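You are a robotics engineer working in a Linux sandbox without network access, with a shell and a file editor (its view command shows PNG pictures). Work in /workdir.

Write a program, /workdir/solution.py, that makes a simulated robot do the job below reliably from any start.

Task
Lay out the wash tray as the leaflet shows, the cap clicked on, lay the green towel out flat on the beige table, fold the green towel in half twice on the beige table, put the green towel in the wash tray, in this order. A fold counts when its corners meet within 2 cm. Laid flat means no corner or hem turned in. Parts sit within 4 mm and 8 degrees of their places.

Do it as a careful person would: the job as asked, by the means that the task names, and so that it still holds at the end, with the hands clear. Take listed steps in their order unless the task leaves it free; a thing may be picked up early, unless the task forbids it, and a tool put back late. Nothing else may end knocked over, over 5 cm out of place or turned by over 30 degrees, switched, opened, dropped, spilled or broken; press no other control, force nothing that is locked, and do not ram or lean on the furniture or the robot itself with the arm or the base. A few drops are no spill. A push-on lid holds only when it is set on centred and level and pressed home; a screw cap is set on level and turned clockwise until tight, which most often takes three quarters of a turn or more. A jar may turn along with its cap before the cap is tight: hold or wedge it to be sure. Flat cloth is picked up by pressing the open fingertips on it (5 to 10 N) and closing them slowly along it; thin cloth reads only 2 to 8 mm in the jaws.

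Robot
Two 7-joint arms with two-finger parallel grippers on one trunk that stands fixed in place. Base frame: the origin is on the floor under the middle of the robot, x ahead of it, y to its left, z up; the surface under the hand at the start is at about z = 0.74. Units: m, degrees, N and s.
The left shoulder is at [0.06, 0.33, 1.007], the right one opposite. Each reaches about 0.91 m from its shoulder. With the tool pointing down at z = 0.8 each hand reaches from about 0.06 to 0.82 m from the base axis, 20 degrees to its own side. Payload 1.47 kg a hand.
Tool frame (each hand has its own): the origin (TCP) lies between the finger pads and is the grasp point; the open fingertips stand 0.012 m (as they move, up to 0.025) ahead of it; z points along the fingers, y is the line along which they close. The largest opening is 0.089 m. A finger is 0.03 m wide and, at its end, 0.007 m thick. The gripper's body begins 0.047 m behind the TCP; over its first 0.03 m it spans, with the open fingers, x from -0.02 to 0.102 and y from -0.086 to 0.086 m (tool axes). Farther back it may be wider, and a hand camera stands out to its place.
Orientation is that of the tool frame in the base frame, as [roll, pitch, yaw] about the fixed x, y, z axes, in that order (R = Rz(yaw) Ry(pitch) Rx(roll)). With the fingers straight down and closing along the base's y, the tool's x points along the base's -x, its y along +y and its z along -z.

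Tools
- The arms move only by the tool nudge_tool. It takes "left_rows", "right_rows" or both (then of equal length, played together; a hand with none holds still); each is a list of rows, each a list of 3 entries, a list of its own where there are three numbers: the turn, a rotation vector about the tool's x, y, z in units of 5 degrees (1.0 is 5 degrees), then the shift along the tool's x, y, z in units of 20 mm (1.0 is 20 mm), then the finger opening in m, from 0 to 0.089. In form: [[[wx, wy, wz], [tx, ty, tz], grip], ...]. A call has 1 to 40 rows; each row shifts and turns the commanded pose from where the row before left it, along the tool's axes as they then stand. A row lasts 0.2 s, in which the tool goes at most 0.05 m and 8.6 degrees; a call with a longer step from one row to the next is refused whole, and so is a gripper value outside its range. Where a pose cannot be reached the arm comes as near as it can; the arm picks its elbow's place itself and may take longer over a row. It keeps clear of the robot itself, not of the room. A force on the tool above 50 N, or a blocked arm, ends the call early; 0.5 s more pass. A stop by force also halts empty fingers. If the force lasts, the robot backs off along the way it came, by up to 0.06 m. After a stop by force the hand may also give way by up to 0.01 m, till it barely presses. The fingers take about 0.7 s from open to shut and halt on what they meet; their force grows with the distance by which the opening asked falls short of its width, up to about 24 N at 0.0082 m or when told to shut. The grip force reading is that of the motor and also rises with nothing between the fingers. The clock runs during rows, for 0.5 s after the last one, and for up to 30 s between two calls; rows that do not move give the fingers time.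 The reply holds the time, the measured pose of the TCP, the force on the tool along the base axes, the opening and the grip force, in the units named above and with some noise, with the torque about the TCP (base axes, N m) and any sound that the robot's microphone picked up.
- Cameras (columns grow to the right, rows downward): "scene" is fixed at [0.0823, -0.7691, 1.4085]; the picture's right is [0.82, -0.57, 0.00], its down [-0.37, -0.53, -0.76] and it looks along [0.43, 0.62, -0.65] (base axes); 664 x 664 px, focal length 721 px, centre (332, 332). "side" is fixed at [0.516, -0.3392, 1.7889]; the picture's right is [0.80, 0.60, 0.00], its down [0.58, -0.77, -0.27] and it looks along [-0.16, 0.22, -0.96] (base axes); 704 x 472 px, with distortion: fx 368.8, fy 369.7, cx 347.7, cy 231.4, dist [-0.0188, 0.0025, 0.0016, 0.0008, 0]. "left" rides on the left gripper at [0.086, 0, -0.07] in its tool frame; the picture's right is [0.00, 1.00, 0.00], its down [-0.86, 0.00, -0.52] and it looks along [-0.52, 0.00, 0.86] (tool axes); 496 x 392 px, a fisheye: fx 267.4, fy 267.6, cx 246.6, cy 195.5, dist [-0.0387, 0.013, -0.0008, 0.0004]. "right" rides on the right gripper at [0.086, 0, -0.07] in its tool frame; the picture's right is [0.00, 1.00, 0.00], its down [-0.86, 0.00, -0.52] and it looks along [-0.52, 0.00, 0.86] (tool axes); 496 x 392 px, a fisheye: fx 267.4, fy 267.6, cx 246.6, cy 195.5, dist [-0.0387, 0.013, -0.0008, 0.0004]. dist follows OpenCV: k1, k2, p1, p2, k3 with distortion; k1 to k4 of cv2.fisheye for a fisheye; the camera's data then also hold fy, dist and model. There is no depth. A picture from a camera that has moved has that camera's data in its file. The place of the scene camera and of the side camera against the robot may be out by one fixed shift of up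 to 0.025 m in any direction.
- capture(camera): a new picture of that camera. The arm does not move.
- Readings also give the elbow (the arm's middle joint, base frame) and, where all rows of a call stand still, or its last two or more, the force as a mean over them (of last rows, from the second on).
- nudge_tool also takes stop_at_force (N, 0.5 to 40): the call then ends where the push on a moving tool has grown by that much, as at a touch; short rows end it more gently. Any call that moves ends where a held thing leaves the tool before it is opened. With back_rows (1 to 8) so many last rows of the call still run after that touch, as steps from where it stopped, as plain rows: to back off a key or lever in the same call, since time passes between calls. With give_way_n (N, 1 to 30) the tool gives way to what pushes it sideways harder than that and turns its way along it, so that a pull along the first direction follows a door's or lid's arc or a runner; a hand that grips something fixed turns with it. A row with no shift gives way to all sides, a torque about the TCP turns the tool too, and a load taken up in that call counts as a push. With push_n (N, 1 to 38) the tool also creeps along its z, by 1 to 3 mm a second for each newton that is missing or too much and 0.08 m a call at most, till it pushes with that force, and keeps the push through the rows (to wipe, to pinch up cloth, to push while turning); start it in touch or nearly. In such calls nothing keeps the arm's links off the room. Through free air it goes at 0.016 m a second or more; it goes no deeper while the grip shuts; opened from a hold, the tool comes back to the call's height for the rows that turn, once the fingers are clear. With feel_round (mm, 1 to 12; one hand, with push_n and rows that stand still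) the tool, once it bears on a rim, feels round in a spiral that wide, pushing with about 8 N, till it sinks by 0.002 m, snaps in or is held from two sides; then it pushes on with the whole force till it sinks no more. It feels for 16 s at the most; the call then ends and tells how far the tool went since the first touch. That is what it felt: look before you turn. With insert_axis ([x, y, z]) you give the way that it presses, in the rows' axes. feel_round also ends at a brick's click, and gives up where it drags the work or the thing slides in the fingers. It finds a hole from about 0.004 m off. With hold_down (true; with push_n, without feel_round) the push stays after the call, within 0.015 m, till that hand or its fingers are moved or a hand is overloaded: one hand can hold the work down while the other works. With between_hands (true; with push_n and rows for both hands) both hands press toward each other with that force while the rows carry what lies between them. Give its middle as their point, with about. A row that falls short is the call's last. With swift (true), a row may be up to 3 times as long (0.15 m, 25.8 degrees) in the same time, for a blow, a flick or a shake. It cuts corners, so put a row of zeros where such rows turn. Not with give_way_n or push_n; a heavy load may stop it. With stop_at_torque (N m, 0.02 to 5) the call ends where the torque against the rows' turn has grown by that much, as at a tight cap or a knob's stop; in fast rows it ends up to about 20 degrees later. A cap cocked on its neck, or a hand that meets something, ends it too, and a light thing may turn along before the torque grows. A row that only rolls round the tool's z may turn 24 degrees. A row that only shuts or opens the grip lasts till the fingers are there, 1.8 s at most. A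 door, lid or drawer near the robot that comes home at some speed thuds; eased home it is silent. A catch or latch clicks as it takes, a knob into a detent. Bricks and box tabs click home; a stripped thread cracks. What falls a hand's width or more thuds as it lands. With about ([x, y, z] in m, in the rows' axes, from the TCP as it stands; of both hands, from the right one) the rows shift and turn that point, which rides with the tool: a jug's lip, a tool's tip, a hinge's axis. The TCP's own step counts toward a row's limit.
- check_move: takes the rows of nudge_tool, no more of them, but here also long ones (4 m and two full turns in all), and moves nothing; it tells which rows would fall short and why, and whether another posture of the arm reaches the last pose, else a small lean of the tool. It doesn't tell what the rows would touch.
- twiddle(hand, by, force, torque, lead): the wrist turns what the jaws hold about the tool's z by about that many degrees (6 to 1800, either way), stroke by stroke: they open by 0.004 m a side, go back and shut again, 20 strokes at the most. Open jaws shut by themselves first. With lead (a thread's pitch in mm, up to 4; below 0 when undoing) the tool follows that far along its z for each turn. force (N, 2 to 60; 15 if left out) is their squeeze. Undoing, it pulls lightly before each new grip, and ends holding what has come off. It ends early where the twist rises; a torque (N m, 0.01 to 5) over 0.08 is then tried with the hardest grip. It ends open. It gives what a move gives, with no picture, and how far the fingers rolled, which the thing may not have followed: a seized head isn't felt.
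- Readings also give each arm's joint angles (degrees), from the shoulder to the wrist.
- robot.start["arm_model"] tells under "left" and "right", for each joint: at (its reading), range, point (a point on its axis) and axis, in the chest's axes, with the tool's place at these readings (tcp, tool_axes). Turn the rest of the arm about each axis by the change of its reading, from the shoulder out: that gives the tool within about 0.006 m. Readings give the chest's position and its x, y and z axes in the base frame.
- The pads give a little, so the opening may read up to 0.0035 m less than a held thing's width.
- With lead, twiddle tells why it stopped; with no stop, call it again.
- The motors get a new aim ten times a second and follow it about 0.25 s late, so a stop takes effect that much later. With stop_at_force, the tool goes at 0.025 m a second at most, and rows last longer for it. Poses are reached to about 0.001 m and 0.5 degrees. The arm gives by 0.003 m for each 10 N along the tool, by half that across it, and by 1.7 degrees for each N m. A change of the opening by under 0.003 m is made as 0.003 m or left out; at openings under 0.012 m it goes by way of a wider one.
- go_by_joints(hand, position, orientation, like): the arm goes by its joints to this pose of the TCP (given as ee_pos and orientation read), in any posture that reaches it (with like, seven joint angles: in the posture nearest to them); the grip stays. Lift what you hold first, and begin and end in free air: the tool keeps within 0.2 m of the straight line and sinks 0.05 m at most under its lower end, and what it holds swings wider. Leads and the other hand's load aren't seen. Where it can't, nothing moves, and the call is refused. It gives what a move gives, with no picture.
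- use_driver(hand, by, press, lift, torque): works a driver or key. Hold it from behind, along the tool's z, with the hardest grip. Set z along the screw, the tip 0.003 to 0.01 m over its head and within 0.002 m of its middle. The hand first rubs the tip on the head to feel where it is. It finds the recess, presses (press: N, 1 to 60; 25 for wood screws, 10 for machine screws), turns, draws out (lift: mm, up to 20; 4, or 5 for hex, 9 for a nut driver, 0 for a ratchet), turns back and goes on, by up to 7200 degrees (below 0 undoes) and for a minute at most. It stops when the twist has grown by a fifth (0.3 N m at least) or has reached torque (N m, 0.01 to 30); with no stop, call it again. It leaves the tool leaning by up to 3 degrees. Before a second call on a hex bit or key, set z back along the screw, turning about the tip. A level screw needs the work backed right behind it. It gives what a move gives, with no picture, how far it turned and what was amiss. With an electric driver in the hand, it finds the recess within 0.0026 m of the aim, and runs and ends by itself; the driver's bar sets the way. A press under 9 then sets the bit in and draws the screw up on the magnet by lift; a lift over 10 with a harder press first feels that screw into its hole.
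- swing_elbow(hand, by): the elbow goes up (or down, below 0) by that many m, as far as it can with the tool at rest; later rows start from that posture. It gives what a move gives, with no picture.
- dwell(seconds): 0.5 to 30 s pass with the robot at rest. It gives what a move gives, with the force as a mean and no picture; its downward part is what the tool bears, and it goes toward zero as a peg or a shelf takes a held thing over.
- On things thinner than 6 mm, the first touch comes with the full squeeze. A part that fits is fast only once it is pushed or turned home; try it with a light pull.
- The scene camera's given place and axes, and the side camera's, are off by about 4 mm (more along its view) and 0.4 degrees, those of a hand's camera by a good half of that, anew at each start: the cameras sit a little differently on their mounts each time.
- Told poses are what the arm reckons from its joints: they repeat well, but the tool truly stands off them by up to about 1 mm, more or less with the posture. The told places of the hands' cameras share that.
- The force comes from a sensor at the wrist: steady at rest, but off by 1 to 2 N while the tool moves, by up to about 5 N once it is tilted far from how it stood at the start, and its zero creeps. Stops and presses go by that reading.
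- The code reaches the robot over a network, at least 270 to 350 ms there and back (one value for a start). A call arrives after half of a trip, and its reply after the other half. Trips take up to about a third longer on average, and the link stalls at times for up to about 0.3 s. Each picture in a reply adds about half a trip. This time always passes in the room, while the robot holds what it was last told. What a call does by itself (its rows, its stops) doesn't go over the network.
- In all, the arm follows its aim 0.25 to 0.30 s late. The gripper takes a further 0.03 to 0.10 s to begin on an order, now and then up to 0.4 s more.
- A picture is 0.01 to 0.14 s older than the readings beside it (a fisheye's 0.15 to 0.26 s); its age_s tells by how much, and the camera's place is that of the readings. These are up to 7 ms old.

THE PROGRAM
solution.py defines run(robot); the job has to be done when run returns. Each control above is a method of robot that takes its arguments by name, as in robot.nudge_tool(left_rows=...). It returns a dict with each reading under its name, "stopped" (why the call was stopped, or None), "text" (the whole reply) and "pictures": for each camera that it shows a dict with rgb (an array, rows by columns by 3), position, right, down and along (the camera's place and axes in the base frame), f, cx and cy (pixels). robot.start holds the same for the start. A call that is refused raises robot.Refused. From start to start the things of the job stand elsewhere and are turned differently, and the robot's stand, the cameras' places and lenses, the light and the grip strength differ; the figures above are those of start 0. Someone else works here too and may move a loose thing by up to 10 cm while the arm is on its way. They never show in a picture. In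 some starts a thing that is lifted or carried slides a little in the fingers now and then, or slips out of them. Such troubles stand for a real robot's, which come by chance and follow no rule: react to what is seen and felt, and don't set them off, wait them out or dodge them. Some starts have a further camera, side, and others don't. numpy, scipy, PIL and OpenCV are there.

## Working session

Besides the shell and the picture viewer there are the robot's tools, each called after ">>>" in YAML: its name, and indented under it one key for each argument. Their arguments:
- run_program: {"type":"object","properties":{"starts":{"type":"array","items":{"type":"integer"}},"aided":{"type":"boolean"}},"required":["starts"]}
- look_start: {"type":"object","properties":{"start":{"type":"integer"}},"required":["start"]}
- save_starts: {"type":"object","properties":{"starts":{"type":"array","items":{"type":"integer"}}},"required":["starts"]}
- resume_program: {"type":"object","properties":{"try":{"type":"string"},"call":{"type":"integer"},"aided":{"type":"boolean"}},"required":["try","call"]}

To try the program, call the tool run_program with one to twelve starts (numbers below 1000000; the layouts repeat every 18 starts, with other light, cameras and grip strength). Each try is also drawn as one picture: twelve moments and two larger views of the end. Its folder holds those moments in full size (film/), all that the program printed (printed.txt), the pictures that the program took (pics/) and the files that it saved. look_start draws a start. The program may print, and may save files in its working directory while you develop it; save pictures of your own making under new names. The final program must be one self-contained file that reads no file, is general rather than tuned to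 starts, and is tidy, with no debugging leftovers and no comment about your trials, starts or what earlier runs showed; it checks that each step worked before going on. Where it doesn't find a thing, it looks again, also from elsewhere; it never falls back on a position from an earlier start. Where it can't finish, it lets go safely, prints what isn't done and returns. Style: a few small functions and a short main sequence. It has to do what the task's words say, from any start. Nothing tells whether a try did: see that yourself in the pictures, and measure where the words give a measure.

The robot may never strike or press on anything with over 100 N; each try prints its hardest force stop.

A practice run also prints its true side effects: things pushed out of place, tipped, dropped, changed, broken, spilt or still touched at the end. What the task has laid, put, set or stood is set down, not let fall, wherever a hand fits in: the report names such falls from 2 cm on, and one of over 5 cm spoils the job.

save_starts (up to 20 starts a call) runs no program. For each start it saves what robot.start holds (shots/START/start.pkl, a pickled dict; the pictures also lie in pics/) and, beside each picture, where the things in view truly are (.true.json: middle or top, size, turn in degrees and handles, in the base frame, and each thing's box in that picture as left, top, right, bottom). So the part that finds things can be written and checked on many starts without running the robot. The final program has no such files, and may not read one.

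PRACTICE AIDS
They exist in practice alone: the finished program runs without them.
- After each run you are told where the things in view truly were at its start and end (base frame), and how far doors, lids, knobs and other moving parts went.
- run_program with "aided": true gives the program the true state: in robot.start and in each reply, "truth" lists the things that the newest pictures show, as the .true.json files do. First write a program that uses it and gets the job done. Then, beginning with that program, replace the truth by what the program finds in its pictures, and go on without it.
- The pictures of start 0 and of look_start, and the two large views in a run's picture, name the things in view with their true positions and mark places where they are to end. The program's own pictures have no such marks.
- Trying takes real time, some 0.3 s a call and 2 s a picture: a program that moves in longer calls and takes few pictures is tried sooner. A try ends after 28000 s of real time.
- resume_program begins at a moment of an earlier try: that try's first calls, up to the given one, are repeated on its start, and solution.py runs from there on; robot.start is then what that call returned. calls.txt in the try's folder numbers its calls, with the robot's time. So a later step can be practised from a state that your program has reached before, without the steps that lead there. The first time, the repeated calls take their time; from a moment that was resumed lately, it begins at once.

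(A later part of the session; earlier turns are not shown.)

View /workdir/runs/040_start131/film.png

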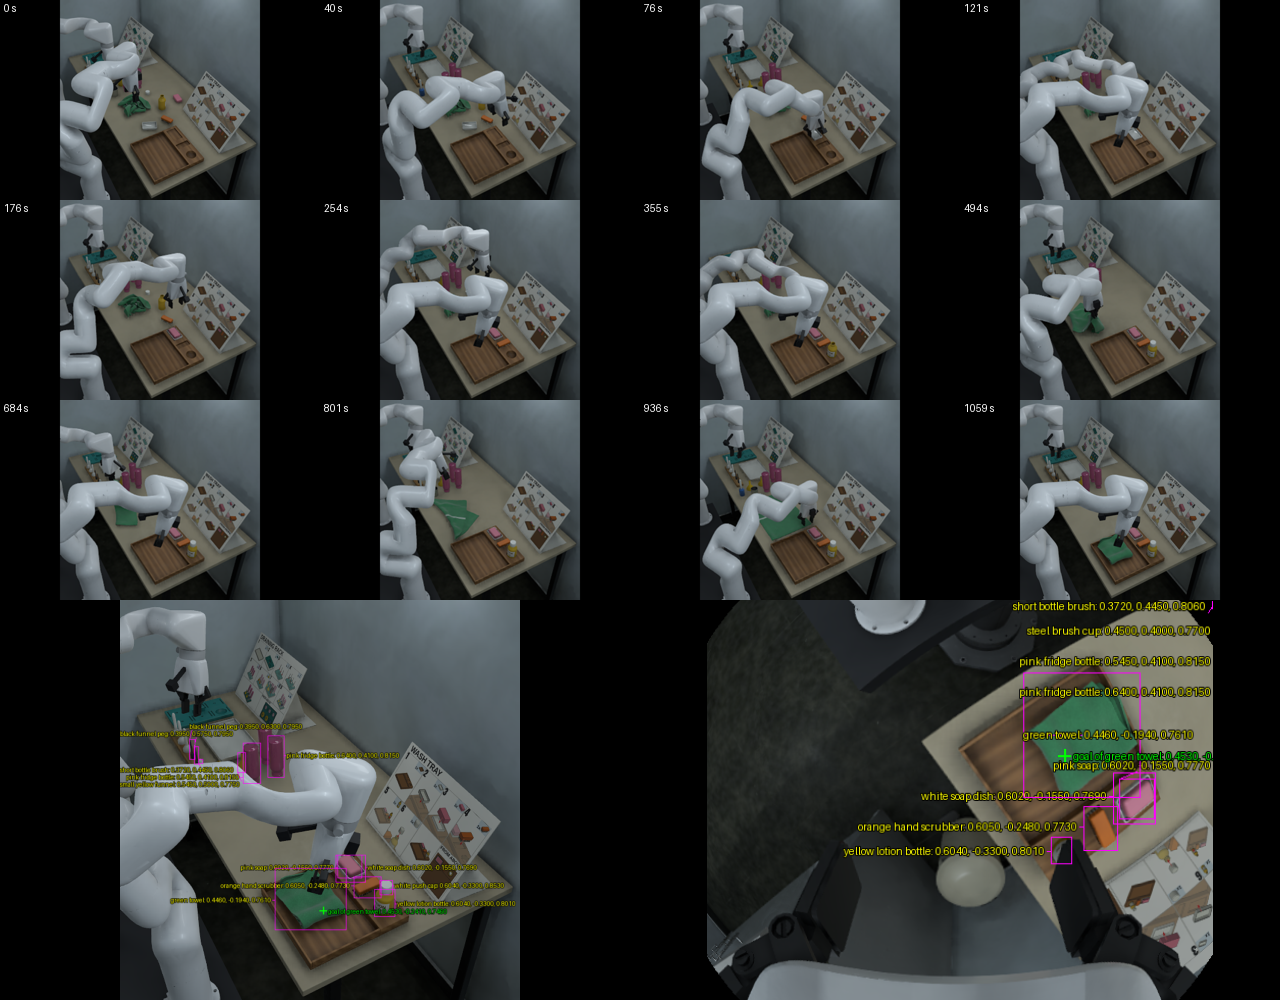

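```bash
cd /workdir; cat solution.py | sed -n 1,700p
```

```text
"""Lays out the wash tray, then spreads the towel, folds it twice and puts it in the tray."""
import itertools

import cv2
import numpy as np
from scipy import ndimage, optimize
from scipy.spatial import cKDTree
from scipy.spatial.transform import Rotation

TABLE = 0.74
DECK = 0.028
BAY = 0.006
OPEN = 0.089
SIDE = {"left": 1, "right": -1}
OTHER = {"left": "right", "right": "left"}
UP = np.array([0.0, 0.0, 1.0])


class Failed(Exception):
    """A step could not be done."""


# ---------------------------------------------------------------- geometry

def turn(axis, degrees):
    return Rotation.from_rotvec(np.radians(degrees) * np.asarray(axis, float)).as_matrix()


def heading(degrees):
    return np.array([np.cos(np.radians(degrees)), np.sin(np.radians(degrees))])


def bearing(vector):
    return np.degrees(np.arctan2(vector[1], vector[0]))


def wrap(degrees, period=360.0):
    return (degrees + period / 2) % period - period / 2


def unit(vector):
    return vector / max(np.linalg.norm(vector), 1e-9)


def at(xy, height):
    """The point that lies so high over the table."""
    return np.array([xy[0], xy[1], TABLE + height])


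def down(yaw, lean=0.0, toward=None):
    """Tool axes with the camera looking along yaw and the fingers down, or leaning toward a bearing."""
    way = heading(yaw if toward is None else toward)
    return turn([way[1], -way[0], 0], lean) @ turn(UP, yaw) @ np.diag([-1.0, 1.0, -1.0])


def fingertip(gap):
    """How far the fingertips stand ahead of the TCP at this opening."""
    return np.sqrt(0.055 ** 2 - (0.0355 - (OPEN - gap) / 2) ** 2) - 0.030


# ---------------------------------------------------------------- arms

class Kinematics:
    """One arm's geometry, for choosing poses and postures that it can take."""

    def __init__(self, start, hand):
        model, chest = start["arm_model"][hand], np.array(start["chest position"])
        self.side, self.zero, self.limits = SIDE[hand], np.array(model["at"]), np.array(model["range"])
        self.points, self.axes = np.array(model["point"]) + chest, np.array(model["axis"])
        self.tcp, self.tool = np.array(model["tcp"]) + chest, np.array(model["tool_axes"]).T
        self.shoulder = self.points[0]

    def forward(self, joints):
        turns = Rotation.from_rotvec(self.axes * np.radians(joints - self.zero)[:, None]).as_matrix()
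        rot, shift, points, axes = np.eye(3), np.zeros(3), [], []
        for point, axis, step in zip(self.points, self.axes, turns):
            points.append(rot @ point + shift)
            axes.append(rot @ axis)
            rot, shift = rot @ step, shift + rot @ (point - step @ point)
        return rot @ self.tcp + shift, rot @ self.tool, np.array(points), np.array(axes)

    def solve(self, place, axes, margin=10.0):
        """Joint angles with the elbow straight up, or None where a joint would come near its end."""
        swing = -self.side * bearing(place - 0.25 * axes[:, 2] - self.shoulder)
        roll = wrap(swing - 180 + self.side * bearing([axes[1, 1], -axes[0, 1]]))
        joints, free = np.array([swing, 15, 0, 95, 0, 70, roll]), [0, 1, 3, 4, 5, 6]
        for _ in range(30):
            tcp, tool, points, hinges = self.forward(joints)
            error = np.r_[place - tcp, 0.2 * Rotation.from_matrix(axes @ tool.T).as_rotvec()]
            if np.linalg.norm(error) < 5e-4:
                joints[6] = wrap(joints[6])
                fits = np.all(np.abs(joints - self.limits.mean(1)) < np.ptp(self.limits, axis=1) / 2 - margin)
                return joints if fits and joints[3] > 30 else None
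            jacobian = np.c_[np.cross(hinges, tcp - points), 0.2 * hinges][free].T
            step = np.linalg.solve(jacobian.T @ jacobian + 1e-4 * np.eye(6), jacobian.T @ error)
            joints[free] += np.degrees(step) / max(1.0, np.abs(step).max() / 0.5)
        return None


class Arms:
    """Moves the hands through waypoints in the base frame and keeps the newest readings."""

    def __init__(self, robot):
        self.robot, self.now = robot, robot.start
        self.model = {hand: Kinematics(robot.start, hand) for hand in SIDE}
        self.grip, self.snapped = {hand: OPEN for hand in SIDE}, False

    def place(self, hand):
        return np.array(self.now[hand + "_ee_pos"])

    def axes(self, hand):
        return Rotation.from_euler("xyz", self.now[hand + "_orientation"], degrees=True).as_matrix()

    def joints(self, hand):
        return np.array(self.now[hand + "_joint angles"])

    def gap(self, hand):
        return self.now[hand + "_finger_gap"]

    def force(self, hand):
        return np.array(self.now.get(hand + "_mean force", self.now[hand + "_force"]))

    def follow(self, waypoints, speed=0.2, least=1, **options):
        """Runs waypoints {hand: (place, axes, grip)}, None meaning unchanged; True if nothing stopped them."""
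        state = {hand: (self.place(hand), self.axes(hand), self.grip[hand]) for point in waypoints for hand in point}
        rows = {hand: [] for hand in state}
        for point in waypoints:
            goal = {hand: tuple(old if new is None else new for old, new in zip(was, point.get(hand, was)))
                    for hand, was in state.items()}
            spin = {hand: Rotation.from_matrix(state[hand][1].T @ goal[hand][1]).as_rotvec(degrees=True) for hand in state}
            count = int(np.ceil(max(max(np.linalg.norm(goal[hand][0] - state[hand][0]) / (0.2 * speed),
                                        np.linalg.norm(spin[hand]) / 8.4, least) for hand in state)))
            for hand, (place, axes, grip) in state.items():
                for k in range(count):
                    along = axes @ Rotation.from_rotvec(spin[hand] * k / count, degrees=True).as_matrix()
                    shift = along.T @ (goal[hand][0] - place) / count
                    opening = np.clip(grip + (goal[hand][2] - grip) * (k + 1) / count, 0, OPEN)
                    rows[hand].append([(spin[hand] / count / 5).tolist(), (shift / 0.02).tolist(), float(opening)])
            state = goal
        for first in range(0, max(map(len, rows.values())), 40):
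            chunk = {hand: rows[hand][first:first + 40] for hand in rows}
            self.now = self.robot.nudge_tool(**{hand + "_rows": chunk[hand] for hand in chunk}, **options)
            self.grip.update({hand: chunk[hand][-1][2] for hand in chunk})
            self.snapped |= "snap" in self.now["text"]
            if self.now["stopped"] or "out of reach" in self.now["text"]:
                return False
        return True

    def move(self, hand, place=None, axes=None, grip=None, **options):
        return self.follow([{hand: (place, axes, grip)}], **options)

    def reaches(self, hand, poses):
        return all(self.model[hand].solve(*pose) is not None for pose in poses)

    def route(self, hand, start, places, axes):
        """Poses through the places while the tool turns from start to axes the way its wrist allows."""
        model = self.model[hand]
        first, last = model.solve(*start, margin=0.0), model.solve(places[-1], axes, margin=0.0)
        corners = np.array([start[0], *places])
        run = np.r_[0, np.cumsum(np.linalg.norm(np.diff(corners, axis=0), axis=1) + 1e-6)]
        whole = Rotation.from_matrix(axes @ start[1].T).as_rotvec(degrees=True)
        if first is not None and last is not None:
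            roll = SIDE[hand] * (last[6] - last[0] - first[6] + first[0])
            if abs(roll - whole[2]) > 180:
                whole *= 1 - 360 / np.linalg.norm(whole)
        shares = np.unique(np.r_[np.linspace(0, 1, 13), run / run[-1]].round(3))[1:]
        return [(np.array([np.interp(share * run[-1], run, c) for c in corners.T]),
                 Rotation.from_rotvec(whole * share, degrees=True).as_matrix() @ start[1]) for share in shares]

    def swing(self, hand, place, axes):
        """Goes to a pose in free air by the joints, ending with the elbow up."""
        joints = self.model[hand].solve(place, axes, margin=3.0)
        if joints is None:
            return False
        try:
            self.now = self.robot.go_by_joints(hand=hand, position=place.tolist(), like=joints.tolist(),
                                               orientation=Rotation.from_matrix(axes).as_euler("xyz", degrees=True).tolist())
        except self.robot.Refused:
            return False
        return not self.now["stopped"]


# ---------------------------------------------------------------- pictures

# log(red/green), log(blue/green) and log brightness, each against the beige table
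COLOURS = {
    "table": [(0, 0, 0), (0, 0.02, -0.5)],
    "white": [(-0.055, 0.13, 0.35), (-0.06, 0.14, -0.15)],
    "grey": [(-0.09, 0.18, -0.7)],
    "dark": [(0, 0.1, -1.5)],
    "wood": [(0.2, -0.11, -0.3), (0.27, -0.2, -0.9)],
    "green": [(-0.64, -0.15, -0.6), (-0.3, -0.05, -0.45), (-0.6, -0.1, -1.4)],
    "pink": [(0.38, 0.28, 0.1)],
    "magenta": [(0.58, 0.43, -0.55)],
    "orange": [(0.5, -0.55, -0.25), (0.62, -0.7, -0.7)],
    "yellow": [(0.13, -0.65, -0.2), (0.15, -1.2, -0.8)],
    "blue": [(-0.7, 0.65, -0.7)],
}
NAMES = list(COLOURS)
FINGER_ROWS = 335


def tint(rgb):
    logs = np.log(cv2.GaussianBlur(rgb.astype(np.float32), (0, 0), 1.0) + 4)
    return np.stack([logs[..., 0] - logs[..., 1], logs[..., 2] - logs[..., 1], logs.mean(-1)], -1)


def sample(image, pixels):
    """Reads an image between its pixels; 0 beyond its edge."""
    return ndimage.map_coordinates(image, [pixels[..., 1], pixels[..., 0]], order=1)


class View:
    """A picture of a hand's fisheye camera: its geometry and the colour name of each pixel."""

    def __init__(self, picture, mount=np.zeros(6), beige=None):
        self.rgb = picture["rgb"]
        self.told = np.array(picture["position"], float), np.array([picture[k] for k in ("right", "down", "along")], float).T
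        self.focal = np.array([picture["f"], picture["fy"]])
        self.centre = np.array([picture["cx"], picture["cy"]])
        self.lens = np.r_[picture["dist"][::-1], 1.0]
        self.remount(mount)
        self.tint = tint(self.rgb)
        self.beige = self.table_tint() if beige is None else beige
        self.tint -= self.beige
        shades = [(index, shade) for index, name in enumerate(NAMES) for shade in COLOURS[name]]
        distance = [(((self.tint - np.float32(shade)) * np.float32([1, 1, 0.16])) ** 2).sum(-1) for _, shade in shades]
        self.labels = np.array([index for index, _ in shades])[np.argmin(distance, 0)]
        self.labels[FINGER_ROWS:] = NAMES.index("dark")
        blocked = cv2.morphologyEx(self.mask("dark"), cv2.MORPH_OPEN, np.ones((9, 9)))
        self.clear = 1 - cv2.dilate(blocked, np.ones((7, 7)))

    def remount(self, mount):
        """Corrects the told pose by a shift (m) and a turn (rad) along the camera's axes."""
        place, axes = self.told
        self.place, self.axes = place + axes @ mount[:3], axes @ Rotation.from_rotvec(mount[3:]).as_matrix()

    def table_tint(self):
        """The commonest light tint in front of the robot."""
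        pixels = self.pixels(np.mgrid[0.3:0.8:0.01, -0.3:0.4:0.01, TABLE:TABLE + 0.001].reshape(3, -1).T).astype(int)
        columns, rows = pixels[np.all((pixels > 5) & (pixels < [490, 300]), 1)].T
        tints = self.tint[rows, columns][self.tint[rows, columns, 2] > 3.8]
        alike = np.linalg.norm(tints[::10, None, :2] - tints[:, :2], axis=2) < 0.03
        return np.median(tints[alike[alike.sum(1).argmax()]], 0)

    def mask(self, *names):
        return np.isin(self.labels, [NAMES.index(name) for name in names]).astype(np.float32)

    def pixels(self, points):
        local = (points - self.place) @ self.axes
        radius = np.hypot(local[..., 0], local[..., 1]) + 1e-12
        angle = np.minimum(np.arctan2(radius, local[..., 2]), 1.5)
        return self.centre + self.focal * local[..., :2] * (angle * np.polyval(self.lens, angle ** 2) / radius)[..., None]

    def rays(self, pixels):
        flat = (np.asarray(pixels, float) - self.centre) / self.focal
        angle = radius = np.linalg.norm(flat, axis=-1) + 1e-12
        for _ in range(5):
            angle = radius / np.polyval(self.lens, angle ** 2)
        return np.concatenate([flat * (np.sin(angle) / radius)[..., None], np.cos(angle)[..., None]], -1) @ self.axes.T

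    def ground(self, pixels, height=0.0):
        """Where the rays of these pixels come down to a height over the table."""
        rays = self.rays(pixels)
        return self.place + rays * ((TABLE + height - self.place[2]) / np.minimum(rays[..., 2], -1e-3))[..., None]


# ---------------------------------------------------------------- rigid things; a pose is [x, y, height of the foot, yaw]

class Shape:
    """A convex thing of one colour: a rounded rectangle, drawn in by some inset at each height."""

    def __init__(self, colours, length, width, radius, profile):
        self.colours, self.length, self.width = colours.split(), length, width
        self.height, self.round = profile[-1][0], radius * 2 >= length
        self.middle = (profile[0][0] + self.height) / 2
        ways = heading(np.arange(7.5, 360, 15)).T
        centres = np.sign(ways) * (np.array([length, width]) / 2 - radius)
        self.points = np.vstack([np.c_[centres + ways * (radius - inset), np.full(len(ways), z)] for z, inset in profile])
        box = np.array(list(itertools.product(*(np.linspace(-0.5, 0.5, count) for count in (7, 5, 7)))))
        box = box[np.hypot(box[:, 0], box[:, 1]) < (0.57 if self.round else 1)]
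        self.solid = (box + UP / 2) * [length, width, self.height]


def posed(points, pose):
    return points @ turn(UP, pose[3]).T + at(pose[:2], pose[2])


def outline(shape, pose, view, count=80):
    """Points of the shape that lie along its outline in a view, with their pixels and outward normals."""
    rays = posed(shape.points, pose) - view.place
    flat = rays[:, :2] / np.maximum(-rays[:, 2:], 1e-3)
    loop = cv2.convexHull(flat.astype(np.float32), returnPoints=False).ravel()
    loop = np.r_[loop, loop[0]]
    run = np.r_[0, np.cumsum(np.linalg.norm(np.diff(flat[loop], axis=0), axis=1))]
    points = np.stack([np.interp(np.linspace(0, run[-1], count, endpoint=False), run, c) for c in shape.points[loop].T], 1)
    pixels = view.pixels(posed(points, pose))
    normals = (np.roll(pixels, 1, 0) - np.roll(pixels, -1, 0))[:, ::-1] * [1, -1]
    normals *= np.sign(np.sum(normals * (pixels - pixels.mean(0)))) / (np.linalg.norm(normals, axis=1, keepdims=True) + 1e-9)
    return points, pixels, normals


def edges(shape, pose, view, reach):
    """Outline points whose colour edge lies within reach (m), that edge's pixels, the normals, and how many were in sight."""
    points, pixels, normals = outline(shape, pose, view)
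    span = max(2.5, reach * view.focal[0] / np.linalg.norm(at(pose[:2], pose[2]) - view.place))
    steps = np.arange(-span - 1, span + 1.01, 0.5)
    lines = pixels[:, None] + steps[:, None] * normals[:, None]
    profile = ndimage.gaussian_filter1d(sample(view.mask(*shape.colours), lines), 2.0, axis=1, mode="nearest")
< truncated lines 310-427 >
...s[score.argmax()])


def hand_spheres(gap):
    """The gripper as spheres [x, y, z, radius] in the tool frame."""
    half = [(0.007, gap / 2 + 0.005, 0.012, 0.008), (-0.007, gap / 2 + 0.005, 0.012, 0.008), (0, gap / 2 + 0.008, -0.015, 0.015),
            (0, gap / 2 + 0.02, -0.045, 0.018), (0, gap / 2 + 0.03, -0.065, 0.016),
            (0, 0.018, -0.075, 0.036), (0, 0.018, -0.11, 0.036), (0, 0.015, -0.14, 0.038)]
    middle = [(-0.042, 0, -0.098, 0.024), (0.088, 0, -0.075, 0.022), (0.06, 0, -0.11, 0.012), (0, 0, -0.18, 0.045), (0, 0, -0.24, 0.055)]
    return np.vstack([half, np.array(half) * [1, -1, 1, 1], middle])


class Bench(Arms):
    """The robot together with what it has seen of the table."""

    def __init__(self, robot):
        super().__init__(robot)
        self.mount = {hand: np.zeros(6) for hand in SIDE}
        self.beige = {hand: View(robot.start["pictures"][hand]).beige for hand in SIDE}
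        self.views, self.tray, self.clutter, self.leaflet = [], None, None, None

    def look(self, hand):
        return View(self.robot.capture(camera=hand)["pictures"][hand], self.mount[hand], self.beige[hand])

    def travel(self, hand, place, axes, grip=None):
        """Takes an empty hand up, over and down to a pose."""
        here, high = self.place(hand), HIGH
        if np.linalg.norm(here - place) < 0.07 and Rotation.from_matrix(axes @ self.axes(hand).T).magnitude() < 0.3:
            return self.move(hand, place, axes, grip)
        if here[2] < high - 0.01:
            self.move(hand, self.over(hand, here, self.axes(hand), high), speed=0.24)
        above = self.over(hand, place, axes, high)
        if not self.swing(hand, above, axes):
            if self.grip[OTHER[hand]] > 0:
                self.park(OTHER[hand])
            if not self.swing(hand, above, axes):
                return False
        if np.linalg.norm(above - place) > 0.002 or grip is not None and abs(grip - self.grip[hand]) > 0.002:
            return self.move(hand, place, axes, grip, speed=0.24)
        return True

    def over(self, hand, place, axes, height):
        """A place at that height over the given one, drawn toward the shoulder as far as the arm needs it."""
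        inward = unit((self.model[hand].shoulder - place) * [1, 1, 0])
        for shift in np.arange(0, 0.2, 0.02):
            above = np.r_[place[:2], max(place[2], height)] + shift * inward
            if self.model[hand].solve(above, axes, margin=3.0) is not None:
                return above
        return np.r_[place[:2], max(place[2], height)]

    def park(self, hand):
        place, axes = PARK[hand]
        if np.linalg.norm(self.place(hand) - place) > 0.02:
            if self.place(hand)[2] < HIGH - 0.01:
                self.move(hand, self.over(hand, self.place(hand), self.axes(hand), HIGH), speed=0.24)
            self.swing(hand, place, axes)

    def survey(self, shift=0.0):
        """Pictures of the whole table from both hands, and the clutter that they show."""
        self.views = []
        for hand, far in (("left", 0.22), ("right", -0.13)):
            self.park(OTHER[hand])
            for place, axes in ((np.array([0.43, SIDE[hand] * 0.05 + shift, 1.09]), down(-SIDE[hand] * 10, -12)),
                                (np.array([0.69, far + shift, 1.09]), down(180, 25, 0)), PARK[hand]):
                if self.travel(hand, place, axes, OPEN):
                    self.views.append(self.look(hand))
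        self.clutter = obstacles(self.views)

    def measure_tray(self):
        """Finds the tray and uses it to calibrate the right hand's camera."""
        for shift in (0.0, -0.06, 0.06):
            self.survey(shift)
            pose, agreement = find(TRAY, self.views)
            if agreement > 0.3:
                break
        else:
            raise Failed("the wash tray was not found")
        pose[3] = wrap(pose[3], 90)
        self.leaflet = find_leaflet(self.views, pose)
        own = self.views[-3:]
        for yaw, height, ahead in ((-90, 0.15, 0.10), (-180, 0.24, 0.08), (-270, 0.15, 0.10)):
            place, axes = posed(np.array([ahead, 0, height]), pose), down(yaw + pose[3], -8)
            if self.travel("right", place, axes):
                own.append(self.look("right"))
        self.mount["right"], self.tray = calibrate(TRAY, pose, own)
        self.views += own[3:]
        self.clutter = obstacles(self.views)

    def in_tray(self, x, y, height=0.0):
        return posed(np.array([x, y, height]), self.tray)

    def from_tray(self, points):
        """How far points lie ahead of the tray's middle and to its left."""
        return ((np.asarray(points)[..., :2] - self.tray[:2]) @ turn(UP, self.tray[3])[:2, :2]).T

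    def may_lie(self, pose):
        """Whether a loose part can rest in that pose: on the open table, or in the tray."""
        x, y = self.from_tray(pose)
        if abs(x) < 0.153 and abs(y) < 0.145:
            return pose[2] > 0 and (pose[2] > BAY) == (x > 0.06)
        return pose[2] == 0 and -0.19 < x < 0.5 and -0.2 < y < (0.85 if x > 0.17 else 0.61)

    def retire(self):
        """Sets down whatever a hand still holds, and takes both hands out of the way."""
        for hand in SIDE:
            if self.gap(hand) > self.grip[hand] + 0.0015 and self.now[hand + "_grasp_force"] > 3:
                self.move(hand, at(self.place(hand), 0.015), stop_at_force=4)
                self.move(hand, grip=min(self.gap(hand) + 0.02, OPEN), least=3)
            self.park(hand)


def room(tree, poses, gap, load=np.zeros((0, 3))):
    """The least distance from the gripper, and from points that it carries, to the points of a tree."""
    spheres = np.vstack([hand_spheres(gap), np.c_[load, np.zeros(len(load))]])
    centres = np.array([place + spheres[:, :3] @ axes.T for place, axes in poses])
    over_table = np.where(spheres[:, 3] > 0.015, centres[..., 2] - TABLE, 1.0)
    return (np.minimum(tree.query(centres, distance_upper_bound=0.12)[0], over_table) - spheres[:, 3]).min()


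# ---------------------------------------------------------------- the parts of the wash tray

def label_signs(pose, view):
    """For each degree round the bottle, how surely a view shows its white label (above 0) or its yellow wall."""
    pose, normals = fit(BOTTLE, pose, [view], reaches=(0.004, 0.002))[0], np.c_[heading(np.arange(360)).T, np.zeros(360)]
    ring = at(pose[:2], pose[2]) + 0.025 * normals + np.linspace(0.04, 0.062, 5)[:, None, None] * UP
    distance, pixels = np.linalg.norm(view.place - ring, axis=-1), view.pixels(ring)
    facing = np.clip(np.sum((view.place - ring) * normals, -1) / distance - 0.2, 0, 1) * sample(view.clear, pixels)
    return np.sum(facing ** 2 / distance * np.clip(4 * sample(view.tint[..., 1], pixels) + 1.4, -1, 1), 0)


def label_bearing(signs):
    score = ndimage.uniform_filter1d(signs, 161, mode="wrap")
    return bearing(heading(np.flatnonzero(score > score.max() - 1e-4 * np.ptp(score))).sum(1))


class Part:
    """A loose part: how high over its foot the fingertips take it, and where it was last seen."""

    def __init__(self, name, shape, tips):
        self.name, self.shape, self.tips = name, shape, tips
        self.pose, self.signs, self.barred = None, np.zeros(360), []

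    def holds(self):
        """Ways to take it, upright ones first: the yaw against its own, the lean, and its width between the fingers."""
        shape = self.shape
        sides = [(yaw, shape.width) for yaw in range(0, 360, 20 if shape.round else 180)]
        sides += [(yaw, shape.length) for yaw in (90, 270) if not shape.round and shape.length < 0.08]
        return [(yaw, lean, width) for lean in (0, -15, 15, -30, 30, -42, -54) for yaw, width in sides]

    def grasp(self, pose, hold):
        yaw, lean, width = hold
        axes = down(pose[3] + yaw, lean)
        pads = at(pose[:2], pose[2] + 0.006 + max(self.tips, 0.011 * bool(lean)))
        return pads + (0.006 - fingertip(width)) * axes[:, 2], axes

    def spot(self, views, wanted, heights=(0.0,)):
        """Takes its pose from the views, if they show it."""
        results = [] if self.pose is None else [fit(self.shape, self.pose, views)]
        for height in heights:
            if not any(agreement > 0.7 for _, agreement in results):
                results.append(find(self.shape, views, wanted, height))
        pose, agreement = max(results, key=lambda result: result[1])
        if agreement < (0.35 if self.pose is not None and np.linalg.norm(pose[:2] - self.pose[:2]) < 0.01 else 0.45):
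            return False
        if self.shape is BOTTLE:
            stayed = self.pose is not None and np.linalg.norm(pose[:2] - self.pose[:2]) < 0.008
            self.signs = stayed * self.signs + sum(label_signs(pose, view) for view in views)
            pose[3] = label_bearing(self.signs)
        elif self.pose is not None:
            pose[3] = self.pose[3] + (0 if self.shape.round else wrap(pose[3] - self.pose[3], 180))
        self.pose = pose
        return True

    def off(self, goal):
        """How far it is from a pose: the shift in m, and the turn in degrees."""
        period = {BOTTLE: 360, CAP: 1e-6}.get(self.shape, 180)
        return np.linalg.norm(self.pose[:2] - goal[:2]), abs(wrap(self.pose[3] - goal[3], period))


class Layout:
    """Brings the parts to their places in the tray."""

    def __init__(self, bench):
        self.bench, self.placed = bench, []
        self.parts = [Part("soap dish", DISH, 0.010), Part("soap", SOAP, 0.014), Part("scrubber", SCRUBBER, 0.016),
                      Part("bottle", BOTTLE, 0.046), Part("cap", CAP, 0.005)]
        self.take_stock(self.parts)

    def take_stock(self, parts):
        """Finds those parts that are not yet placed in the bench's survey, and takes all of them out of its clutter."""
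        bench = self.bench
        for part in parts:
            if part in self.placed or part.spot(bench.views, bench.may_lie, (0.0, BAY, DECK)):
                beside = cKDTree(posed(part.shape.solid, part.pose)[:, :2]).query(bench.clutter[:, :2])[0] < 0.022
                bench.clutter = bench.clutter[~beside]

    def solids(self, *without):
        things = [posed(part.shape.solid, part.pose) for part in self.parts if part not in without and part.pose is not None]
        return np.vstack([self.bench.leaflet, *things])

    def tree(self, *without):
        return cKDTree(np.vstack([self.bench.clutter, self.solids(*without)]))

    def goal(self, part):
        """The pose in which the leaflet shows the part."""
        dish, _, _, bottle, _ = self.parts
        if part.shape is SOAP:
            return dish.pose + [0, 0, 0.004, 0]
        if part.shape is CAP:
            return bottle.pose + [0, 0, 0.094, 0]
        y, height, yaw = {DISH: (0.085, 0.020, 90), SCRUBBER: (-0.008, 0.018, 0), BOTTLE: (-0.0905, 0.008, 180)}[part.shape]
        return np.r_[self.bench.in_tray(0.1055, y)[:2], height, yaw + self.bench.tray[3]]

    def carries(self, tree, hand, part, hold, goals):
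        """Ways to carry the part to one of the goals, low ones first, each with the room that it leaves."""
        bench, (start, axes) = self.bench, part.grasp(part.pose, hold)
        load = (posed(part.shape.solid[::2], part.pose) - start) @ axes
        for height, goal, via in itertools.product((0.015, 0.05, 0.08, 0.12, 0.18), goals, ([], [(0.09, 0.2)], [(-0.02, 0.2)])):
            end, turned = part.grasp(goal, hold)
            first, last = (place + UP * max(height - foot, 0.036 * (foot > 0)) for place, foot in ((start, part.pose[2]), (end, goal[2])))
            between = [bench.in_tray(*point, start[2] - TABLE - part.pose[2] + max(height, 0.05)) for point in via]
            poses = [(first, axes)] + bench.route(hand, (first, axes), between + [last], turned)
            free = room(tree, poses, hold[2], load)
            if free > 0 and bench.reaches(hand, [(end, turned), poses[0]] + poses[::-2]):
                yield free, goal, poses

    def free_spots(self, tree, hand, part):
        """Poses on the table where the right hand can take the part upright."""
        shoulder = self.bench.model[hand].shoulder[:2]
        twist = 60 if part.shape is FALLEN else part.pose[3] - bearing(part.pose[:2] - shoulder)
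        spots = [self.bench.in_tray(x, y, 0.01) for y in (0.23, 0.29, 0.35, 0.41) for x in (0.14, 0.08, 0.2, 0.02, -0.04)]
        spots.sort(key=lambda spot: -round(min(tree.query(spot)[0], 0.085), 2))
        return [np.r_[spot[:2], 0, bearing(spot[:2] - shoulder) + twist + extra]
                for spot in spots if self.bench.reaches("right", [(spot + 0.15 * UP, down(180))]) for extra in (0, 50, -50)][:9]

    def plans(self, tree, part, direct):
        """Ways to move the part, to its place if direct and else to a free spot, each with the room that it leaves."""
        bench = self.bench
        for hold, hand in itertools.product(part.holds(), ("right", "left")):
            if (hand, hold) in part.barred or direct and (hand == "left" or hold[1] or hold[2] > part.shape.width or part.shape is FALLEN):
                continue
            place, axes = part.grasp(part.pose, hold)
            approach = [(place - back * axes[:, 2], axes) for back in (0, 0.03, 0.07, 0.11)]
            if not bench.reaches(hand, approach[::3]):
                continue
            free = room(tree, approach, min(hold[2] + 0.02, OPEN))
            if free < -0.02:
                continue
            turns = {BOTTLE: [0], CAP: range(0, 360, 90)}.get(part.shape, [0, 180])
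            goals = [self.goal(part) + [0, 0, 0, yaw] for yaw in turns] if direct else self.free_spots(tree, hand, part)
            way = first_roomy(self.carries(tree, hand, part, hold, goals), 0.012)
            if way:
                yield min(free, way[0]), hand, hold, *way[1:]

    def best_plan(self, part, kinds=(True, False), absent=None):
        """The first roomy way to move the part, as if the absent one were not there."""
        tree = self.tree(part, absent)
        return first_roomy((plan for direct in kinds for plan in self.plans(tree, part, direct)), 0.008) or (-1.0,)

    def plan(self, part):
        """The part to move next and how: this one, or else a loose one that is in its way."""
        best = self.best_plan(part)
        loose = [other for other in self.parts if other is not part and other not in self.placed and other.pose is not None]
        for other in sorted(loose, key=lambda other: other.off(part.pose)[0]) if best[0] < 0.003 else []:
            if self.best_plan(part, absent=other)[0] > best[0] + 0.003:
                aside = self.best_plan(other, [False])
                if aside[0] > best[0]:
                    part, best = other, aside
                    break
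        if best[0] < -0.008:
            raise Failed(f"the {part.name} is out of reach")
        return part, *best[1:]

    def approach(self, part, hand, hold):
```

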